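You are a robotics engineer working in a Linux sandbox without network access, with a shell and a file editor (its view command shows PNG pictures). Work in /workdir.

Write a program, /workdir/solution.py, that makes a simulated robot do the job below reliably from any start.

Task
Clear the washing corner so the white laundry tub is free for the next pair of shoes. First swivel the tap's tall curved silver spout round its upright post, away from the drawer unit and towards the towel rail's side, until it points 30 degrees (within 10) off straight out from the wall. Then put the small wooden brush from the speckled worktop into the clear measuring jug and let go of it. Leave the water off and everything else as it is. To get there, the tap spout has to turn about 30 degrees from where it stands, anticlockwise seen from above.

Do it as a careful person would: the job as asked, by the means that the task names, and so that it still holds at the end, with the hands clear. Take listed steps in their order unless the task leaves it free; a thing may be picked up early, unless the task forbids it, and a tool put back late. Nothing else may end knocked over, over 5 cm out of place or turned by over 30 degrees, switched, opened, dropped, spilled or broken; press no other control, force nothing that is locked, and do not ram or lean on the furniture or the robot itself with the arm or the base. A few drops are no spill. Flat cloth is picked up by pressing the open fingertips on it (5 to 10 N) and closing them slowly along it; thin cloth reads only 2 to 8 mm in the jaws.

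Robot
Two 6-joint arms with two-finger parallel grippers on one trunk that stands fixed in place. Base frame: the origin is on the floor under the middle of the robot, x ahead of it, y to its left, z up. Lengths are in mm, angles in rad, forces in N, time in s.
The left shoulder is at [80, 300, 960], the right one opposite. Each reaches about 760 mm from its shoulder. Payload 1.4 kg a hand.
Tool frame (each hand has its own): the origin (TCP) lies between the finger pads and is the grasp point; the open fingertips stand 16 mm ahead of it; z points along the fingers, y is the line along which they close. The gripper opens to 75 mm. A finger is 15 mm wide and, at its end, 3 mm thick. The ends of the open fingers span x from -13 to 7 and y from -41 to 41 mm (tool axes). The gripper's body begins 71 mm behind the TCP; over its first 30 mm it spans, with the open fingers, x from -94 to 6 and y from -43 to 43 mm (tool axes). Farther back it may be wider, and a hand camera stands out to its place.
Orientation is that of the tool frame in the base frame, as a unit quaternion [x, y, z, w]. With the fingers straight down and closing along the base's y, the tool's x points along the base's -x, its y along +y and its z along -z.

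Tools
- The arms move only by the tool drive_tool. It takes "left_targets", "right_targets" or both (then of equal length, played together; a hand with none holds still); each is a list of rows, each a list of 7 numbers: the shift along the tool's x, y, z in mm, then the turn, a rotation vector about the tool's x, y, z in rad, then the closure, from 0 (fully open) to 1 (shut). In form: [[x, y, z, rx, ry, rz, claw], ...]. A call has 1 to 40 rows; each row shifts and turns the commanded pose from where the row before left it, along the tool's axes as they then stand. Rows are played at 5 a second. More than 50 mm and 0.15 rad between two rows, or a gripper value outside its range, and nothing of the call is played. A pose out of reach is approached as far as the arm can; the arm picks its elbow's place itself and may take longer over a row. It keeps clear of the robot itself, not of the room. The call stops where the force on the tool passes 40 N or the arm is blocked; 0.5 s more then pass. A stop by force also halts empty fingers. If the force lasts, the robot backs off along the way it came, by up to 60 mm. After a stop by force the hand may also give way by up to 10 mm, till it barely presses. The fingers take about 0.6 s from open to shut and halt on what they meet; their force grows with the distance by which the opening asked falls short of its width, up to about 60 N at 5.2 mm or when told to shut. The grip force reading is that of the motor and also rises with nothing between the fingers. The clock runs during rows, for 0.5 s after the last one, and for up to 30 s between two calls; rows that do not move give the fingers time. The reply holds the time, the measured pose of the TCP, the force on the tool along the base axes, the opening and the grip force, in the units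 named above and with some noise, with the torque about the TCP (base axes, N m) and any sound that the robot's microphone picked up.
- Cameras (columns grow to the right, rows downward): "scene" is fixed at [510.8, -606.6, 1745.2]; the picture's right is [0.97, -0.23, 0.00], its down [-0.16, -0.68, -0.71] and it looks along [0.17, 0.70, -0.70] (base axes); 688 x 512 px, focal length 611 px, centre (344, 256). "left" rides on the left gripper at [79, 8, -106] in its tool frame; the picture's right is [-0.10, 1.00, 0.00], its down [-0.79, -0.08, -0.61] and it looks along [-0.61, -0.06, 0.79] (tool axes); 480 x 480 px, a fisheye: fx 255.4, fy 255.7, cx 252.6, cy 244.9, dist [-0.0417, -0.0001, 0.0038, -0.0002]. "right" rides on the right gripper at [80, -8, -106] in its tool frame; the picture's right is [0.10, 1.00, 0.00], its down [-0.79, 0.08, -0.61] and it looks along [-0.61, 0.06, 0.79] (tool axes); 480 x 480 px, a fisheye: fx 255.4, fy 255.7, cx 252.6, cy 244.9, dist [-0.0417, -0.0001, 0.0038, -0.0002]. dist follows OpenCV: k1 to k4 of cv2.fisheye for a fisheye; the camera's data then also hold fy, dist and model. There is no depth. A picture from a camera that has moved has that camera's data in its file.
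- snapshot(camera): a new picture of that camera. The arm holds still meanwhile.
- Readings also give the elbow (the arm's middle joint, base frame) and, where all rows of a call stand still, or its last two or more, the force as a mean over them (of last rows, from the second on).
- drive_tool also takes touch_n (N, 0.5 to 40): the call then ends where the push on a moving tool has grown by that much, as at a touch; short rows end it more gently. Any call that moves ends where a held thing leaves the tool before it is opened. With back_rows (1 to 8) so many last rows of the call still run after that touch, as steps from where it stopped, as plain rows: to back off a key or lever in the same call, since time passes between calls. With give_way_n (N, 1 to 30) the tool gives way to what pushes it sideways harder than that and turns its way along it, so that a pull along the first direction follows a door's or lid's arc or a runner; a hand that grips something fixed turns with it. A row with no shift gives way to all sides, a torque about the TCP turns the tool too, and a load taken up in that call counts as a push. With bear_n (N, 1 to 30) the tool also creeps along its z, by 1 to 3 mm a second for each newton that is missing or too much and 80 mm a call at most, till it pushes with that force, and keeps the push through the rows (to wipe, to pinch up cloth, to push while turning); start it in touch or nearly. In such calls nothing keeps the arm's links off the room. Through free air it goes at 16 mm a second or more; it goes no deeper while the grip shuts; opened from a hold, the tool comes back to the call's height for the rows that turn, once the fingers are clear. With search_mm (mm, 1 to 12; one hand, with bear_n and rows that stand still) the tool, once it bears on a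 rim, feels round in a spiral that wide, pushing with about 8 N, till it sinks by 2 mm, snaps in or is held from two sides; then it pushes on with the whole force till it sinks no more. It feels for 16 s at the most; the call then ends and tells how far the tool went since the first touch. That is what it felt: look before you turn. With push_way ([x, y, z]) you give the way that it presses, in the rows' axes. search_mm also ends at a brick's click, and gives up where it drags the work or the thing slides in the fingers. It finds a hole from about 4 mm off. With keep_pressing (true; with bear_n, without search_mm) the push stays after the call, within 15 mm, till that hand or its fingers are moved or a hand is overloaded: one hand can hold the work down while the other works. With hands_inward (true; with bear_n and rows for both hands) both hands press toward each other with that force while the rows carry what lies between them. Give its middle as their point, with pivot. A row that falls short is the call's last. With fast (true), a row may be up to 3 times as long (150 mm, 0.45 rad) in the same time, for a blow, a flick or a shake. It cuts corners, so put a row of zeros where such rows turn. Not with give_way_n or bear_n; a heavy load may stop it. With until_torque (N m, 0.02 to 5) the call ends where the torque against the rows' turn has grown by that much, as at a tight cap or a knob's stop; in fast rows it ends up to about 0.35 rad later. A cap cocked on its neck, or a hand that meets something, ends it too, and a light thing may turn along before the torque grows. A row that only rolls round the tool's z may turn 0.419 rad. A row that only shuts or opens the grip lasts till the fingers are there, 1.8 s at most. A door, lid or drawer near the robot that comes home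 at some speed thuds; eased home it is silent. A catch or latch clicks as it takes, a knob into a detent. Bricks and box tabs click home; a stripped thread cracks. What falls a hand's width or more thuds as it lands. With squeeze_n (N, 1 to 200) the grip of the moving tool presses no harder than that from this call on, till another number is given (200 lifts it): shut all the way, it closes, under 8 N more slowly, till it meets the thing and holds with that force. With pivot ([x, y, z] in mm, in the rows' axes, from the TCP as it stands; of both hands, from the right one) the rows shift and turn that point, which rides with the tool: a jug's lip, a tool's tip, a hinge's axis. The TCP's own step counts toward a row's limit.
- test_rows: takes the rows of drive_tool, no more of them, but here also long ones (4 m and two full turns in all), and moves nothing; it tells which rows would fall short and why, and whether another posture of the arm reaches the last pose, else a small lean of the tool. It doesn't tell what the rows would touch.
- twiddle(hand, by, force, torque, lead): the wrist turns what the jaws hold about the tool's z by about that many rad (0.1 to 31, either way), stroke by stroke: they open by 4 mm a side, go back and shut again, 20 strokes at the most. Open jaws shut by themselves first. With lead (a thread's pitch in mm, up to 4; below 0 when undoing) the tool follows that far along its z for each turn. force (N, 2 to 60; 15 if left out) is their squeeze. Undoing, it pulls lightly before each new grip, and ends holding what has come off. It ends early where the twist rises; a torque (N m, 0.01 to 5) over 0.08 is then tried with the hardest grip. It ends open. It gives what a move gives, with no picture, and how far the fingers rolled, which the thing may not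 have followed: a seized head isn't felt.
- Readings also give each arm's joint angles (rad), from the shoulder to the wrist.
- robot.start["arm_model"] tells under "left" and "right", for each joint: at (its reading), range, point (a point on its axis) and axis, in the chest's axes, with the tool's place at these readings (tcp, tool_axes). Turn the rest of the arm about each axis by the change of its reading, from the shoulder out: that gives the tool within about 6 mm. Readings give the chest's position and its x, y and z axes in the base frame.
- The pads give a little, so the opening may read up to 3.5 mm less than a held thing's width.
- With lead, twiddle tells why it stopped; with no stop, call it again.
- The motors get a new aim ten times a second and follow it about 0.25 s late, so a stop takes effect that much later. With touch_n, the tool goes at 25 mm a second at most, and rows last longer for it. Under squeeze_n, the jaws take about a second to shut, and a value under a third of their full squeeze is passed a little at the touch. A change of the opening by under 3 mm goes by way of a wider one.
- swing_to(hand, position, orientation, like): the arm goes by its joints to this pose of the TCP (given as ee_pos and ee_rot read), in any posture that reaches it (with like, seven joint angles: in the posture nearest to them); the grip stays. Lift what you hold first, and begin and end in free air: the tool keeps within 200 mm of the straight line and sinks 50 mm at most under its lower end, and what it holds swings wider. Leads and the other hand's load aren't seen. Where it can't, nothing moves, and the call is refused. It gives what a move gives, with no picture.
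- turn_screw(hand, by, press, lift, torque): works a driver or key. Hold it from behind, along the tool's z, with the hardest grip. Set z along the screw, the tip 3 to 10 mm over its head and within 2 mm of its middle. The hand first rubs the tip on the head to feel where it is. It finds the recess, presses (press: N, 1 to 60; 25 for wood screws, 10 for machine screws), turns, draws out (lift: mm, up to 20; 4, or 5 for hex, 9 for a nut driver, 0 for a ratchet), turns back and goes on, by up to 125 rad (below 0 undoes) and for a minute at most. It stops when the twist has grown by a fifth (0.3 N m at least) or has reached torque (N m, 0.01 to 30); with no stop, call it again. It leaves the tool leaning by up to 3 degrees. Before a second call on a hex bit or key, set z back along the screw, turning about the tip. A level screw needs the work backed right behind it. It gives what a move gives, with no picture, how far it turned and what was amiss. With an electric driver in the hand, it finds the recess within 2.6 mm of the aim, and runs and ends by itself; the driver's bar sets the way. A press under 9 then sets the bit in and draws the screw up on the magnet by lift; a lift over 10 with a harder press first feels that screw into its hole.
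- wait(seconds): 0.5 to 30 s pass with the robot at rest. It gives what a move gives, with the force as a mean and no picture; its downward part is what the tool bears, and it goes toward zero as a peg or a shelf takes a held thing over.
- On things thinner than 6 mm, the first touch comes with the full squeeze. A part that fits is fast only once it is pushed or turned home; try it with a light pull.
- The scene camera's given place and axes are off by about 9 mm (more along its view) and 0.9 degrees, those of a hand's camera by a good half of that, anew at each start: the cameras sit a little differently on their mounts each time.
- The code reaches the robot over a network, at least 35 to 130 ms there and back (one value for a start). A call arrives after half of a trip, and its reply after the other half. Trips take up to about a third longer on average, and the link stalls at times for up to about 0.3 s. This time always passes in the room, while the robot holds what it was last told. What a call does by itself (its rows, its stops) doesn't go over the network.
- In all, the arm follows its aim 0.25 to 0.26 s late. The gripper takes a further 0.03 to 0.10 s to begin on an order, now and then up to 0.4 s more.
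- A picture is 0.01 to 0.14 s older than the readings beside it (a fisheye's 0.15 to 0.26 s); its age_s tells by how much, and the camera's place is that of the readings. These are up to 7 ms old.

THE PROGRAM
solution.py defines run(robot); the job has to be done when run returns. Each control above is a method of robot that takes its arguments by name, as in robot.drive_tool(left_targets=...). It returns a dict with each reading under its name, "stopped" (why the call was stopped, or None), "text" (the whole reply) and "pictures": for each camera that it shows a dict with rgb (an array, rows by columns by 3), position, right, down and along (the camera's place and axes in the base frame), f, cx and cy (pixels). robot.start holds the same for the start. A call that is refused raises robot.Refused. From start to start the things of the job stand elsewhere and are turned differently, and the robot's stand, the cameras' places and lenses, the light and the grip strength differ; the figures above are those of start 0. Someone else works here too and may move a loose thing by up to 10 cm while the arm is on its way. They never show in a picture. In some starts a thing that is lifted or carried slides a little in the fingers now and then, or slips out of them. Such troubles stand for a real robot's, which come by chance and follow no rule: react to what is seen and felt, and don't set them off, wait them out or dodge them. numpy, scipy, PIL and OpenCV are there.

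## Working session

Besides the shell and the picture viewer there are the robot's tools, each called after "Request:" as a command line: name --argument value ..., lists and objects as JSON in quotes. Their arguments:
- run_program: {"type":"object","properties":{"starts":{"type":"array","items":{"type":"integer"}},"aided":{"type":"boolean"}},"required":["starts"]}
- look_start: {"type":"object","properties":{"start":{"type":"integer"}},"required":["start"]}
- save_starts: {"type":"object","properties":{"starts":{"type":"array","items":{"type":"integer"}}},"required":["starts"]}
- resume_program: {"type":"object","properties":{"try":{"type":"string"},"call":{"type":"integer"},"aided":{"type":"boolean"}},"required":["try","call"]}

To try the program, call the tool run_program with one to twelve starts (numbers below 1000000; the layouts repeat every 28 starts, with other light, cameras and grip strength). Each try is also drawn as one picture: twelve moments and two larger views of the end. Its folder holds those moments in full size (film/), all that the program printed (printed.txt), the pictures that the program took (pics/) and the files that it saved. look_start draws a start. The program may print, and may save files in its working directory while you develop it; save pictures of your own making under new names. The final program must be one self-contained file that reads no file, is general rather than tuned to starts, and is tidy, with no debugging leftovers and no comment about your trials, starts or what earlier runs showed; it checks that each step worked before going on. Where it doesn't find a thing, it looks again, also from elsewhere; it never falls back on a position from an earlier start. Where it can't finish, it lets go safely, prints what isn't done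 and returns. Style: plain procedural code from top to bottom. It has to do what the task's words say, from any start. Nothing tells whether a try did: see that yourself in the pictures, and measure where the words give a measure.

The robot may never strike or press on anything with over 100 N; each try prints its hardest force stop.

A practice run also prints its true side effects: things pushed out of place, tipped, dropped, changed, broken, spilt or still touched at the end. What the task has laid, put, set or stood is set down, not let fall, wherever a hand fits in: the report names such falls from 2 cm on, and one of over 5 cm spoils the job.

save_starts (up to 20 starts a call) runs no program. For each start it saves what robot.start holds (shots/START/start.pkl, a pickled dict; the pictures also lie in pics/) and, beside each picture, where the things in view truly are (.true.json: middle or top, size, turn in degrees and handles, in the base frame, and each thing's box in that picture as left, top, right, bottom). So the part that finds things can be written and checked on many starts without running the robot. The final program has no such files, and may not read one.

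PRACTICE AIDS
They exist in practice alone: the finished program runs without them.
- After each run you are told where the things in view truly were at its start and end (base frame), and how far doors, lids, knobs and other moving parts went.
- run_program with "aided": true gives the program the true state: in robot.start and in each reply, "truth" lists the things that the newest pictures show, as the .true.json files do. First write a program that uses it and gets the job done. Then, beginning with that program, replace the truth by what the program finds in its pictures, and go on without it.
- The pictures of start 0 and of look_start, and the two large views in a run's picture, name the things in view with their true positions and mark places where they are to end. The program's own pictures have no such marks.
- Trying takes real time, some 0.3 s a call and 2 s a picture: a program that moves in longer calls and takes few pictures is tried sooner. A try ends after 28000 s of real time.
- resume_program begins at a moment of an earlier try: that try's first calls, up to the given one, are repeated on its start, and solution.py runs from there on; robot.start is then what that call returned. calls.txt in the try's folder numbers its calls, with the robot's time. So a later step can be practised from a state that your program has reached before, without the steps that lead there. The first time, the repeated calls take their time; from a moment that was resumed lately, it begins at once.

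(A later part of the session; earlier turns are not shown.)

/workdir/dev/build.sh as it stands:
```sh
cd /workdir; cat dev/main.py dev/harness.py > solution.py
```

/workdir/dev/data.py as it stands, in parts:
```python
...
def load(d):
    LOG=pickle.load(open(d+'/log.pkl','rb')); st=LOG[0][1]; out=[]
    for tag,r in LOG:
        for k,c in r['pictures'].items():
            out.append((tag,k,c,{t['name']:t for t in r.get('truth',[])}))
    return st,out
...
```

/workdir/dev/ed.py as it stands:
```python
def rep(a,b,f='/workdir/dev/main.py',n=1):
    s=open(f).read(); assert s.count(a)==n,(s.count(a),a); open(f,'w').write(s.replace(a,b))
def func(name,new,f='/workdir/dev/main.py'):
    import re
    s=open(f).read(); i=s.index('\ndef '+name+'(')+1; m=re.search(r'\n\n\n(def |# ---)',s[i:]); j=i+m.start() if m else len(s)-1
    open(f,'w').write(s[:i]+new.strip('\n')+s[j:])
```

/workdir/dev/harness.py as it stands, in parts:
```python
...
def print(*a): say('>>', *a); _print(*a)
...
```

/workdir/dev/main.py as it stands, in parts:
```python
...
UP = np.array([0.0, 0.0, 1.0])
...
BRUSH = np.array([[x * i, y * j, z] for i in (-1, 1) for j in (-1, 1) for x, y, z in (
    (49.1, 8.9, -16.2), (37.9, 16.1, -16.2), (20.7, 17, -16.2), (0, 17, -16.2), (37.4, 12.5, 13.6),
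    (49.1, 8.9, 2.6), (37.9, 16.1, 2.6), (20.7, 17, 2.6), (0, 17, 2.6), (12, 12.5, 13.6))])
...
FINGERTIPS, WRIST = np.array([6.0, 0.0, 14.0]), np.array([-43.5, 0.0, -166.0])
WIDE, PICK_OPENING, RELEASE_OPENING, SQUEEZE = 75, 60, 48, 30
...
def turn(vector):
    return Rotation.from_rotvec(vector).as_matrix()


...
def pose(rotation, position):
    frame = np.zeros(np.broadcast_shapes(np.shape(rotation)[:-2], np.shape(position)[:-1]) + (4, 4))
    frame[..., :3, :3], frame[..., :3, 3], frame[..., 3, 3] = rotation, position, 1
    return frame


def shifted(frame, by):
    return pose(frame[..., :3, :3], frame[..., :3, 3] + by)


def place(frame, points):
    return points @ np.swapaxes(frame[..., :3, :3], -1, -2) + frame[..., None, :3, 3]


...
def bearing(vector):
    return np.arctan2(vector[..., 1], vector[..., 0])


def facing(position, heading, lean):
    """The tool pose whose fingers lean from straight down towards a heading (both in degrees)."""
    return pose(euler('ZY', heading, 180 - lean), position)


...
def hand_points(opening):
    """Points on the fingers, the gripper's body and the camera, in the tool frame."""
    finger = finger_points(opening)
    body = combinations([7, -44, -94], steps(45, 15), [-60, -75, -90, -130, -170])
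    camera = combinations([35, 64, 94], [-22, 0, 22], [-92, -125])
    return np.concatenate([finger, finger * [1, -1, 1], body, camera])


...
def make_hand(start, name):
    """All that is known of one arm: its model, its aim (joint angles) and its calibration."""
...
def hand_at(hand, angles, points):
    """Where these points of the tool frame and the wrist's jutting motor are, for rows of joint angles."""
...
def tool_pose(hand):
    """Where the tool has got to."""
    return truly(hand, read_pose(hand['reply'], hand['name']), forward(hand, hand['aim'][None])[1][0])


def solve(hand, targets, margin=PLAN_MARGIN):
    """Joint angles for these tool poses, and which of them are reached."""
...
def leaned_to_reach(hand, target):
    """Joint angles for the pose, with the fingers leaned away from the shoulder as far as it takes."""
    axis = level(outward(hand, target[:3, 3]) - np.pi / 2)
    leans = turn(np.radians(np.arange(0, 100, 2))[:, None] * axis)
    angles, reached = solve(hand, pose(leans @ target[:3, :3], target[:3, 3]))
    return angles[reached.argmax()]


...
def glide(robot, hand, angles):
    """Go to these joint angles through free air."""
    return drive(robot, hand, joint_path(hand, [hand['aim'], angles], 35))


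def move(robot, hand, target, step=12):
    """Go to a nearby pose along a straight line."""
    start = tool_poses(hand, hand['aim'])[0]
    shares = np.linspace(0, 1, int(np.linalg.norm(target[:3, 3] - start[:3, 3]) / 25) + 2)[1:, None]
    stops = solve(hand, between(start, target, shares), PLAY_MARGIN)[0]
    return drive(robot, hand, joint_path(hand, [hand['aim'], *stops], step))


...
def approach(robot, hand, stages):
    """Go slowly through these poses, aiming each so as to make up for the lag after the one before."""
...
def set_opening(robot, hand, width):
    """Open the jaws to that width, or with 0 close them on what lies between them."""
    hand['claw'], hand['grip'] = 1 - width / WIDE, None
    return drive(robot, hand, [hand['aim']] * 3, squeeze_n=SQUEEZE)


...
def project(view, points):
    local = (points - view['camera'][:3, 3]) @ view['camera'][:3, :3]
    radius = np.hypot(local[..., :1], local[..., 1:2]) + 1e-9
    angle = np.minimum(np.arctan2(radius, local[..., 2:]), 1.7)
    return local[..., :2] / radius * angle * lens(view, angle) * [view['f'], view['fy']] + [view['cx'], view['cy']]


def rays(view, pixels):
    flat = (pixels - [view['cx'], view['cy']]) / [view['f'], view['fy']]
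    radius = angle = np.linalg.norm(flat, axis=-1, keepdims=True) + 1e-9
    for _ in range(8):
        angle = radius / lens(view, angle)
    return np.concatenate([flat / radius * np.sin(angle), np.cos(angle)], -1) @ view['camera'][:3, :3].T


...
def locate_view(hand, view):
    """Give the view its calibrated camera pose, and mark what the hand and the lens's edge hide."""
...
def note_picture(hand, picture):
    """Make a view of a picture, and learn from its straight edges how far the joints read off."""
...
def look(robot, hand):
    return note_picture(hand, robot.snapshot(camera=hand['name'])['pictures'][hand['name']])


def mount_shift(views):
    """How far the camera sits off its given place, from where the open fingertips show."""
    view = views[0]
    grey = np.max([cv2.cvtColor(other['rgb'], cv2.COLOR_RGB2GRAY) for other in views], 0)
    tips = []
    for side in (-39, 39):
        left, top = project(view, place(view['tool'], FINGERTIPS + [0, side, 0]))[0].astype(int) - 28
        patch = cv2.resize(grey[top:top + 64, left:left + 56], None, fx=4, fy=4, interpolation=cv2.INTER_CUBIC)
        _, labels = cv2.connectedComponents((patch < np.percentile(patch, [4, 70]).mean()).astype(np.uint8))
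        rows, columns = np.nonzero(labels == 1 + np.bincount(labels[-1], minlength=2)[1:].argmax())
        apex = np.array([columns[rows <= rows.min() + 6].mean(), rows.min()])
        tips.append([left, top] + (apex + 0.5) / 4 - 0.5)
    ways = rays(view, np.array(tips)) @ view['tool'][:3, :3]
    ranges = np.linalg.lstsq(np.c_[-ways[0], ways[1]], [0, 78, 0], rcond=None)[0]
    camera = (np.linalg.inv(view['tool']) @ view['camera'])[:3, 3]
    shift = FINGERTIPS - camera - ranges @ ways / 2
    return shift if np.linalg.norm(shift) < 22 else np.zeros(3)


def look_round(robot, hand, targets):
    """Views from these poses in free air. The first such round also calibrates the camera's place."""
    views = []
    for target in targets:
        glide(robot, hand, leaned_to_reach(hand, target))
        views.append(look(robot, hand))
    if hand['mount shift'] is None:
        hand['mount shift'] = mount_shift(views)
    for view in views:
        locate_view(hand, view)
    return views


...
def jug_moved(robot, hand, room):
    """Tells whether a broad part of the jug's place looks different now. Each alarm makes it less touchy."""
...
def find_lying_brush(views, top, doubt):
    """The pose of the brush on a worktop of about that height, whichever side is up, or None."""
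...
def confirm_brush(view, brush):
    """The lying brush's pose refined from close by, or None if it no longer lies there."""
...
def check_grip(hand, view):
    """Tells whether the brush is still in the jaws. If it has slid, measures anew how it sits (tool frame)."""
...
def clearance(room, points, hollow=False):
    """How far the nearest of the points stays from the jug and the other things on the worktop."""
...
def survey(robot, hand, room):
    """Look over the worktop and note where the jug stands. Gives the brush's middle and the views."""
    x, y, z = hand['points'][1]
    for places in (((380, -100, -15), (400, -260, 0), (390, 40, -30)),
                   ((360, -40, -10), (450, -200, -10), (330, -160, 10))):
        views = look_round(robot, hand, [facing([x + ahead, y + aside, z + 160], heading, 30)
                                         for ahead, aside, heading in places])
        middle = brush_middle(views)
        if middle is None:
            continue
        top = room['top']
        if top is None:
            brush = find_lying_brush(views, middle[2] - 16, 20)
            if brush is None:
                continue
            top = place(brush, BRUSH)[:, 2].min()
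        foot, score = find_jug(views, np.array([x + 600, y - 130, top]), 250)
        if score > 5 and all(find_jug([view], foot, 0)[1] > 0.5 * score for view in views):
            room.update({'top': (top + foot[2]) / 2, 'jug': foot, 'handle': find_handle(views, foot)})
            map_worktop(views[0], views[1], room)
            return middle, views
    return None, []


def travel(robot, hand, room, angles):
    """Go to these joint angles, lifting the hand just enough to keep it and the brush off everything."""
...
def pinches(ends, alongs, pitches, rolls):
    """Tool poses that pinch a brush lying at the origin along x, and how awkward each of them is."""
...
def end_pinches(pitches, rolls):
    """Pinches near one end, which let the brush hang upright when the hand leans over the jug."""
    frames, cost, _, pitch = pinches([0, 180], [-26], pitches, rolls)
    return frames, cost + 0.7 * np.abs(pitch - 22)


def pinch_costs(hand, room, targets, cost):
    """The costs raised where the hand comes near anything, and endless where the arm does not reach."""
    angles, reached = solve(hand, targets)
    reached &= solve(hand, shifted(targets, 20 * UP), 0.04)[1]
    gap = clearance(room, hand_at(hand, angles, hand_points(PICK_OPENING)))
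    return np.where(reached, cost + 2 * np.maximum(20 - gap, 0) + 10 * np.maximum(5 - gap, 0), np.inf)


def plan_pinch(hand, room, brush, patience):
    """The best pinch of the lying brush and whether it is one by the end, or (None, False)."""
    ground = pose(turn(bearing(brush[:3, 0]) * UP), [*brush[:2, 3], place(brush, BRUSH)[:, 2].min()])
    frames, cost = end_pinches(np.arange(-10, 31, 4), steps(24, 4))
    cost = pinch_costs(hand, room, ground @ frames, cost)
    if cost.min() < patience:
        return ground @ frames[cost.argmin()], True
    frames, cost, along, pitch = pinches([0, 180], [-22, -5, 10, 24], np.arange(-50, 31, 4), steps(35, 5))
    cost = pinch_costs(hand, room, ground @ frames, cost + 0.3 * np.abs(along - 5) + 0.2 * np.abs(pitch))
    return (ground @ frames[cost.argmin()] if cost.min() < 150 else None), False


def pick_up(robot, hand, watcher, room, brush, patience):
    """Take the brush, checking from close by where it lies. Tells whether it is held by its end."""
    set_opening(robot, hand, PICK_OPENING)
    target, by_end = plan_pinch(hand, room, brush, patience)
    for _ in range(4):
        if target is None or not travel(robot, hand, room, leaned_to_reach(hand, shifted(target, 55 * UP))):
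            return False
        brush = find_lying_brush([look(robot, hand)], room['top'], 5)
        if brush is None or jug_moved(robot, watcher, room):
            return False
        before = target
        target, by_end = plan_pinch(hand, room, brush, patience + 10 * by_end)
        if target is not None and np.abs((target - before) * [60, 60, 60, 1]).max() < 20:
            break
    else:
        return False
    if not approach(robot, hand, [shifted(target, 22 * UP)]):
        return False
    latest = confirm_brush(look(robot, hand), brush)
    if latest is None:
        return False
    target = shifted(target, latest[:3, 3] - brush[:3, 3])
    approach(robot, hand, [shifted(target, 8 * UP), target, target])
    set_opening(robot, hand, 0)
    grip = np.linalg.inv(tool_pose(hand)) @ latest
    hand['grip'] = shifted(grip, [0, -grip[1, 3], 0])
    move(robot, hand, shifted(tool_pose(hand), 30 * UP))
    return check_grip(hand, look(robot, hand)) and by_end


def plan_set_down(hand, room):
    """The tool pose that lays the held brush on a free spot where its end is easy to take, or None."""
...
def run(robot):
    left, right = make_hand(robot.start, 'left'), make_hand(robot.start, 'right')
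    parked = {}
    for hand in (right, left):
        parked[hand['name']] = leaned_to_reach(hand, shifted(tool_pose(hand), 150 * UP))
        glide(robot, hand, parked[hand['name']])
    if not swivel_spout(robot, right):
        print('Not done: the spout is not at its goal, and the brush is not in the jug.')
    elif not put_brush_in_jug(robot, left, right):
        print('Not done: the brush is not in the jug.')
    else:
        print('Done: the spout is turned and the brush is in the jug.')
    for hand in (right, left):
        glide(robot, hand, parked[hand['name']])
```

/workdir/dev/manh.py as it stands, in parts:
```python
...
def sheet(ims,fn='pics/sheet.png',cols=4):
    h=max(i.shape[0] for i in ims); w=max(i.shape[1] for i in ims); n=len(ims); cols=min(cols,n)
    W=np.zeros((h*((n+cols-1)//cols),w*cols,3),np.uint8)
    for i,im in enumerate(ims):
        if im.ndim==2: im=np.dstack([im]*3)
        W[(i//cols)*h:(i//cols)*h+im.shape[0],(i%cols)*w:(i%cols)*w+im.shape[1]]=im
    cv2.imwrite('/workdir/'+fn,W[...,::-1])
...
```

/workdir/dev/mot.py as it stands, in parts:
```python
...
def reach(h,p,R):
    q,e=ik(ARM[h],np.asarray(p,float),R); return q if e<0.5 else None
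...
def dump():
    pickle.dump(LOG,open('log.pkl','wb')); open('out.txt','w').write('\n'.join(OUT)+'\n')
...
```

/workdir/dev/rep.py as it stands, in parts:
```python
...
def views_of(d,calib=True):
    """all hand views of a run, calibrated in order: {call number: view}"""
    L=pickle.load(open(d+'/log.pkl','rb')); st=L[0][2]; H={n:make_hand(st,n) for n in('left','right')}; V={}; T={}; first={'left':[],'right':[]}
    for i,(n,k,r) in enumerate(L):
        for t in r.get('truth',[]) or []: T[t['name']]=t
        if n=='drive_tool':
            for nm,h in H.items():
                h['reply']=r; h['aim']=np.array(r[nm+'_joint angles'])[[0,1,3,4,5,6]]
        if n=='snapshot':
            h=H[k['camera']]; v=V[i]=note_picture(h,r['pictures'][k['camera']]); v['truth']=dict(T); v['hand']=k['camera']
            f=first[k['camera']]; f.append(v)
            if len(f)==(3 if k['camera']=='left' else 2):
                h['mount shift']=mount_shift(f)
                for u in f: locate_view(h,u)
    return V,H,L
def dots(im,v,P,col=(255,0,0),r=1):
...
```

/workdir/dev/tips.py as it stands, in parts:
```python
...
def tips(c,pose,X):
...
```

View /workdir/pics/sheet.png

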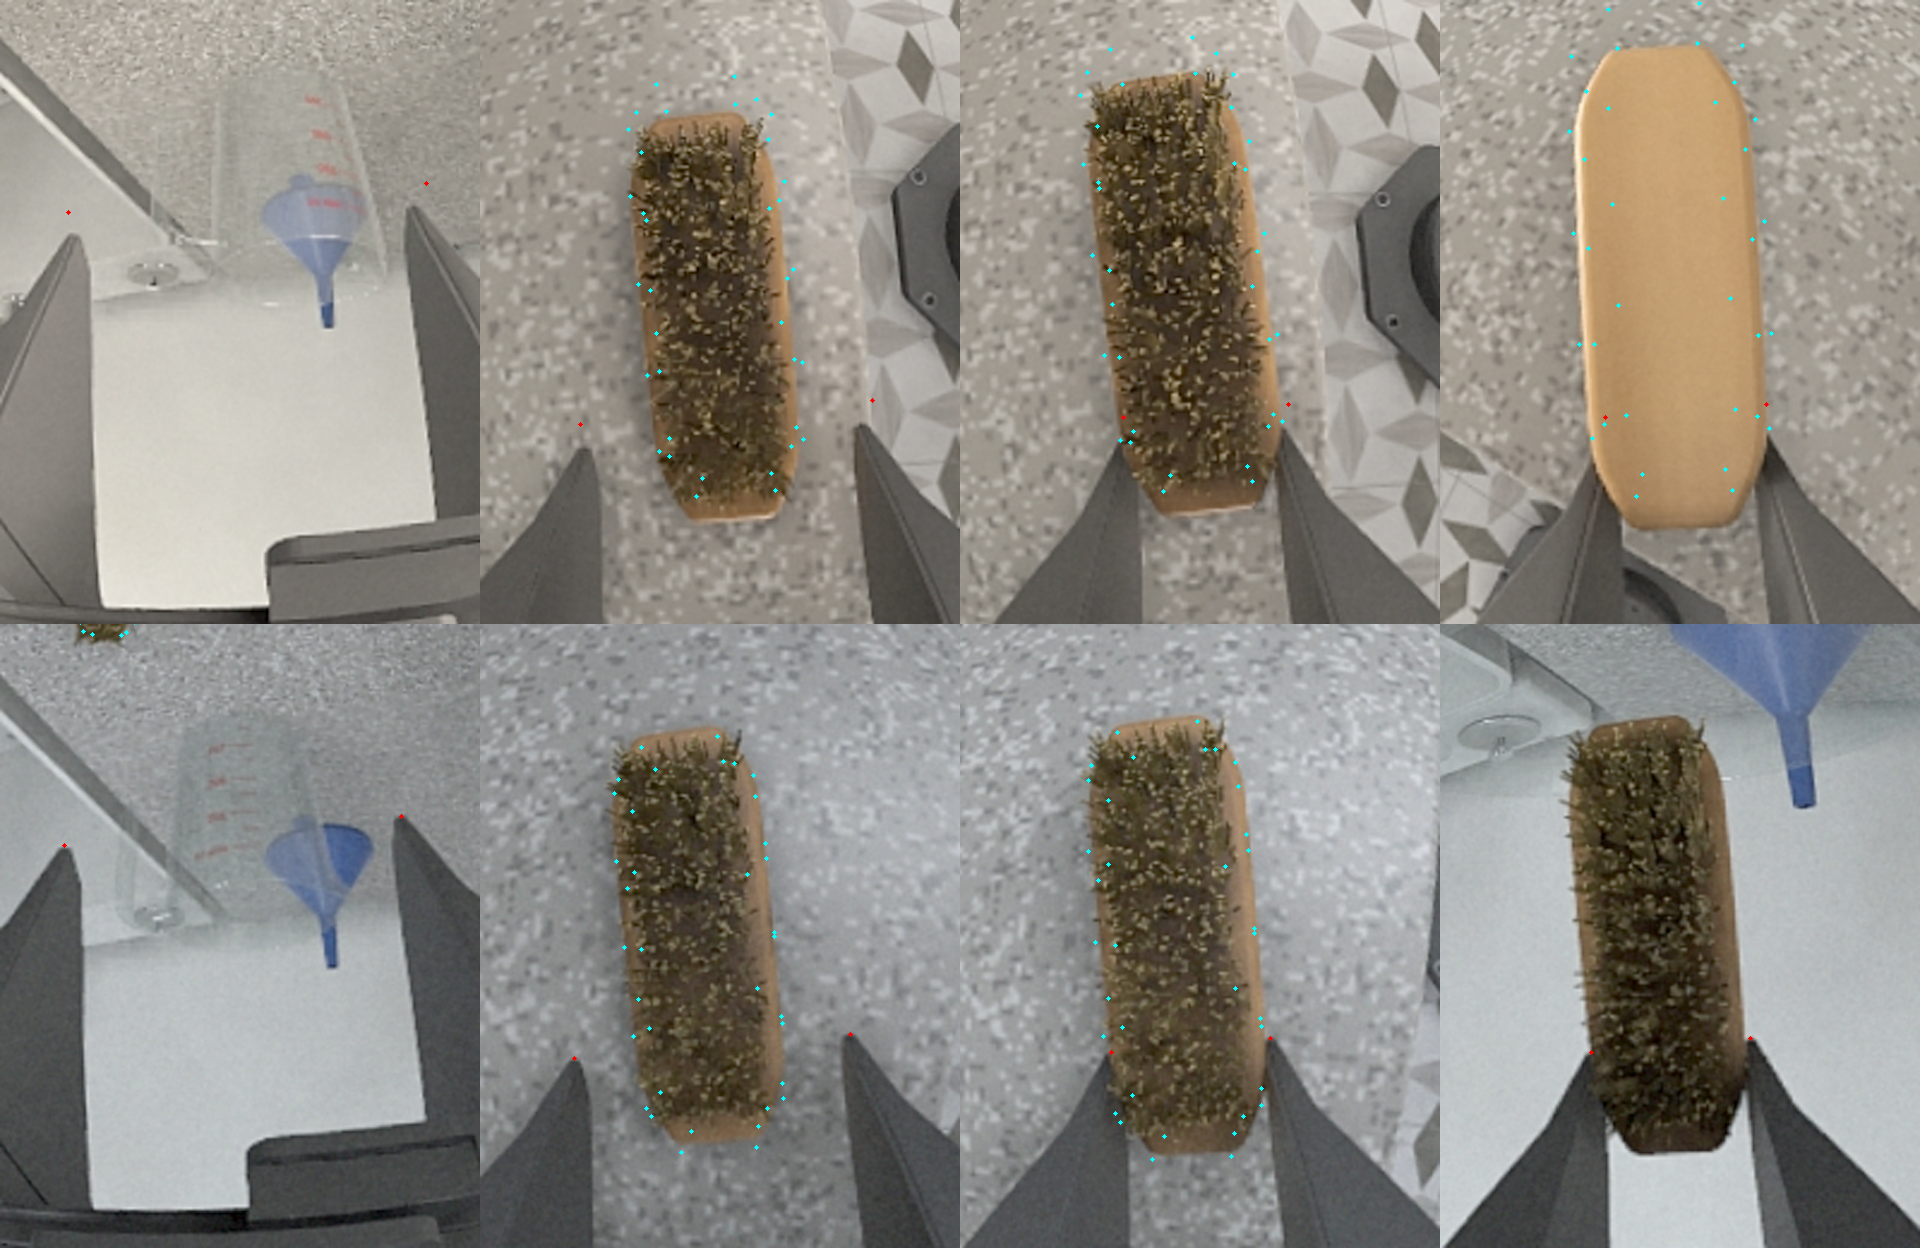

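```bash
cd /workdir/dev; cat > t35.py <<'E'
from rep import *
import glob,os
D={}
for d in sorted(glob.glob('../runs/00[89]*')+glob.glob('../runs/01*')):
    L=pickle.load(open(d+'/log.pkl','rb')); st=L[0][2]
    for nm,n in (('left',3),('right',2)):
        h=make_hand(st,nm); vs=[]
        for (a,k,r) in L:
            if a=='drive_tool': h['reply']=r; h['aim']=np.array(r[nm+'_joint angles'])[[0,1,3,4,5,6]]
            if a=='snapshot' and k['camera']==nm:
                vs.append(note_picture(h,r['pictures'][nm]))
                if len(vs)==n: break
        D[(os.path.basename(d),nm)]=vs
pickle.dump(D,open('/tmp/tips.pkl','wb'))
ims=[]
for (d,nm),vs in D.items():
    if nm!='left' or d[:3]!='011': continue
    view=vs[0]; grey=np.max([cv2.cvtColor(o['rgb'],cv2.COLOR_RGB2GRAY) for o in vs],0)
    for side in(-39,39):
        left, top = project(view, place(view['tool'], FINGERTIPS + [0, side, 0]))[0].astype(int) - 28
        patch = cv2.resize(grey[top:top + 64, left:left + 56], None, fx=4, fy=4, interpolation=cv2.INTER_CUBIC)
        m=patch < np.percentile(patch, [4, 70]).mean(); im=np.dstack([patch]*3); im[m,0]=200; ims.append(im)
sheet(ims,cols=8)
E
rm -f ../pics/sheet.png; python t35.py
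```

```text
(no output)
```

View /workdir/pics/sheet.png

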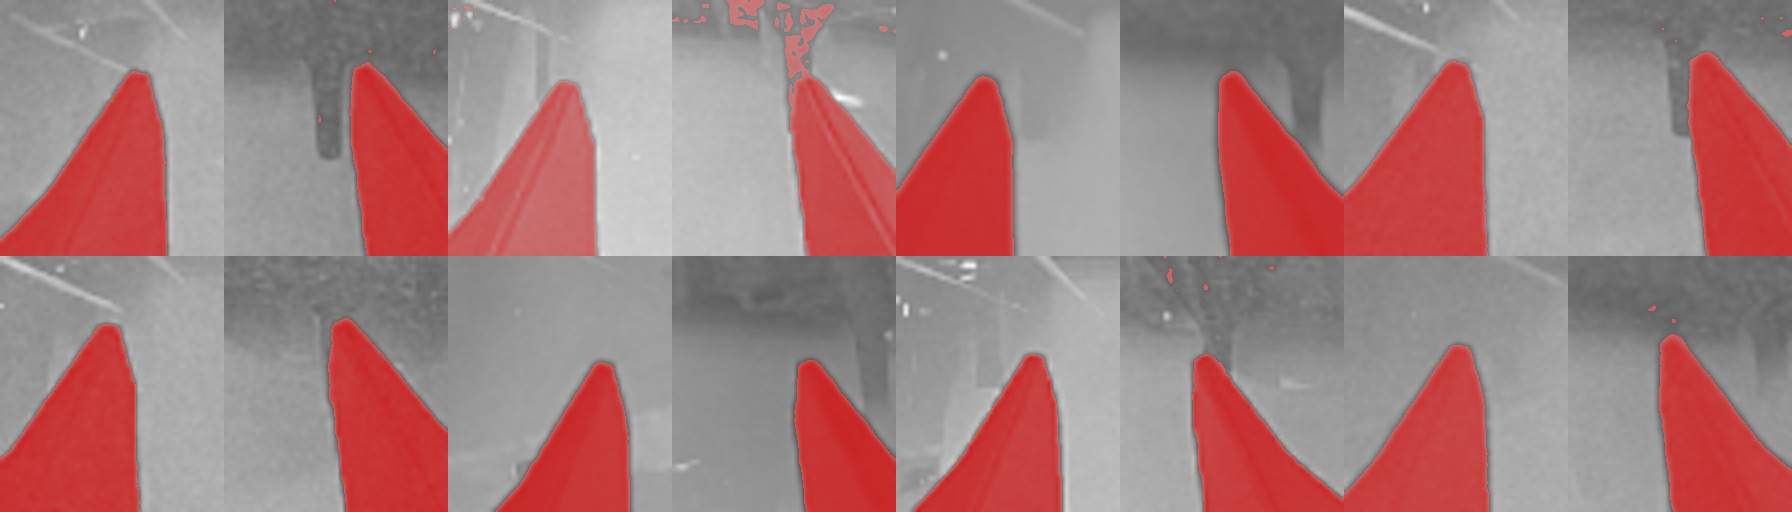

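```bash
cd /workdir/dev; cat > p5.py <<'E'
from ed import *
func('mount_shift','''
def mount_shift(view):
    """How far the camera sits off its given place, from where the open fingertips show; None if unclear."""
    grey = cv2.cvtColor(view['rgb'], cv2.COLOR_RGB2GRAY)
    tips = []
    for side in (-39, 39):
        left, top = project(view, place(view['tool'], FINGERTIPS + [0, side, 0]))[0].astype(int) - 28
        patch = cv2.resize(grey[top:top + 64, left:left + 56], None, fx=4, fy=4, interpolation=cv2.INTER_CUBIC)
        _, labels = cv2.connectedComponents((patch < np.percentile(patch, [4, 70]).mean()).astype(np.uint8))
        rows, columns = np.nonzero(labels == 1 + np.bincount(labels[-1], minlength=2)[1:].argmax())
        if not len(rows) or rows.min() == 0:
            return None
        apex = np.array([columns[rows <= rows.min() + 6].mean(), rows.min()])
        tips.append([left, top] + (apex + 0.5) / 4 - 0.5)
    ways = rays(view, np.array(tips)) @ view['tool'][:3, :3]
    ranges, misfit = np.linalg.lstsq(np.c_[-ways[0], ways[1]], [0, 78, 0], rcond=None)[:2]
    camera = (np.linalg.inv(view['tool']) @ view['camera'])[:3, 3]
    shift = FINGERTIPS - camera - ranges @ ways / 2
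    return shift if misfit[0] < 3 ** 2 and np.linalg.norm(shift) < 25 else None


def calibrate_camera(robot, hand):
    """Find the camera's place on the hand from a picture of the fingertips against the bare wall."""
    for heading, lean in ((0, 80), (-20, 90), (20, 100)):
        view = look_round(robot, hand, [facing(hand['points'][1] + [400, 0, 200], heading, lean)])[0]
        hand['mount shift'] = mount_shift(view)
        if hand['mount shift'] is not None:
            return
''')
func('look_round','''
def look_round(robot, hand, targets):
    """Views from these poses in free air."""
    views = []
    for target in targets:
        glide(robot, hand, leaned_to_reach(hand, target))
        views.append(look(robot, hand))
    for view in views:
        locate_view(hand, view)
    return views
''')
s=open('main.py').read()
i=s.index('def look_round'); j=s.index('\n\n\n',i)+3; blk=s[i:j]; s=s[:i]+s[j:]; k=s.index('def mount_shift'); s=s[:k]+blk+s[k:]; open('main.py','w').write(s)
rep("""        glide(robot, hand, parked[hand['name']])
    if not swivel""","""        glide(robot, hand, parked[hand['name']])
        calibrate_camera(robot, hand)
    if not swivel""")
rep("pinches([0, 180], [-26], pitches, rolls)","pinches([0, 180], [-22], pitches, rolls)")
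func('pinch_costs','''
def pinch_costs(hand, room, targets, cost):
    """The costs raised where the hand comes near anything or the arm stretches, and endless out of reach."""
    angles, reached = solve(hand, targets)
    reached &= solve(hand, shifted(targets, 20 * UP), 0.04)[1]
    gap = clearance(room, hand_at(hand, angles, hand_points(PICK_OPENING)))
    cost = cost + 2 * np.maximum(20 - gap, 0) + 10 * np.maximum(5 - gap, 0) + 25 * np.maximum(0.75 - angles[:, 2], 0)
    return np.where(reached, cost, np.inf)
''')
rep('''def plan_pinch(hand, room, brush, patience):''','''def footing(brush):
    """The point of the worktop under the lying brush's middle."""
    return np.r_[brush[:2, 3], place(brush, BRUSH)[:, 2].min()]


def followed(target, brush, latest):
    """The tool pose moved along with the lying brush, from one pose of it to its latest."""
    twist = (bearing(latest[:3, 0]) - bearing(brush[:3, 0]) + np.pi / 2) % np.pi - np.pi / 2
    return pose(turn(twist * UP), footing(latest)) @ shifted(target, -footing(brush))


def plan_pinch(hand, room, brush, patience):''')
rep("[*brush[:2, 3], place(brush, BRUSH)[:, 2].min()])","footing(brush))")
rep("top = place(brush, BRUSH)[:, 2].min()","top = footing(brush)[2]")
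func('pick_up','''
def pick_up(robot, hand, watcher, room, brush, patience):
    """Take the brush, checking from close by where it lies. Tells whether it is held by its end."""
    set_opening(robot, hand, PICK_OPENING)
    for _ in range(3):
        planned, by_end = plan_pinch(hand, room, brush, patience)
        if planned is None or not travel(robot, hand, room, leaned_to_reach(hand, shifted(planned, 55 * UP))):
            return False
        latest = find_lying_brush([look(robot, hand)], room['top'], 5)
        if latest is None or jug_moved(robot, watcher, room):
            return False
        target, brush = followed(planned, brush, latest), latest
        if np.abs((target - planned) * [70, 70, 70, 1]).max() < 14:
            break
    else:
        return False
    if not approach(robot, hand, [shifted(target, 22 * UP)]):
        return False
    latest = confirm_brush(look(robot, hand), brush)
    if latest is None:
        return False
    target = followed(target, brush, latest)
    approach(robot, hand, [shifted(target, 8 * UP), target, target])
    set_opening(robot, hand, 0)
    grip = np.linalg.inv(tool_pose(hand)) @ latest
    hand['grip'] = shifted(grip, [0, -grip[1, 3], 0])
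    move(robot, hand, shifted(tool_pose(hand), 30 * UP))
    if not check_grip(hand, look(robot, hand)):
        return False
    return by_end and abs((hand['grip'][:3, 3] - FINGERTIPS) @ hand['grip'][:3, 0]) < 31
''')
rep("Tells whether it is held by its end.","Tells whether it is held well, near its end.")
E
python p5.py; python - <<'E'
import re
s=open('/workdir/dev/rep.py').read()
i=s.index("            f=first["); j=s.index("    return V,H,L")
s=s[:i]+"            if h['mount shift'] is None: h['mount shift']=mount_shift(v); locate_view(h,v)\n"+s[j:]
open('/workdir/dev/rep.py','w').write(s)
E
cat > t36.py <<'E'
from rep import *
D=pickle.load(open('/tmp/tips.pkl','rb'))
for (d,nm),vs in D.items():
    if nm=='right': print(d,[mount_shift(v) for v in vs])
E
python t36.py | sed 's/array//g'; sh build.sh
```

```text
008_start0 [([ 2.1, -3.2,  2.8]), ([ 2. , -3.2,  2.8])]
009_start10 [([ 4.1,  1.9, -8.8]), ([ 4.1,  1.9, -8.9])]
009_start18 [([ 2. , -3.1,  2. ]), ([ 2. , -3.1,  2. ])]
009_start2 [([ 4.3, -2.3, -1.3]), ([ 4.3, -2.4, -1.3])]
009_start7 [([ 2.9, -5.4,  4. ]), ([ 3. , -5.4,  4.1])]
010_start18 [([ 2. , -3.1,  2. ]), ([ 2. , -3.1,  2. ])]
010_start2 [([ 4.3, -2.3, -1.3]), ([ 4.3, -2.4, -1.3])]
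010_start3 [None, ([-5.2,  8.1,  2.3])]
010_start7 [([ 2.9, -5.4,  4. ]), ([ 3. , -5.4,  4.1])]
011_start18 [([ 2. , -3.1,  2. ]), ([ 2. , -3.1,  2. ])]
011_start57 [([-1.5,  8.8,  4.2]), ([-1.5,  8.8,  4.2])]
011_start60 [([ 5.4, -2.8,  0.4]), ([ 5.4, -2.8,  0.4])]
011_start61 [([-0.5,  0.3,  1.8]), ([-0.5,  0.3,  1.8])]
011_start62 [([-0.3, -0.2, -0.5]), ([-0.3, -0.2, -0.6])]
011_start64 [([-4.1,  2.4, -3.3]), None]
011_start65 [([0.4, 2.7, 9.4]), ([0.4, 2.7, 9.4])]
011_start66 [([-4.1,  1.6, 10.8]), None]
```

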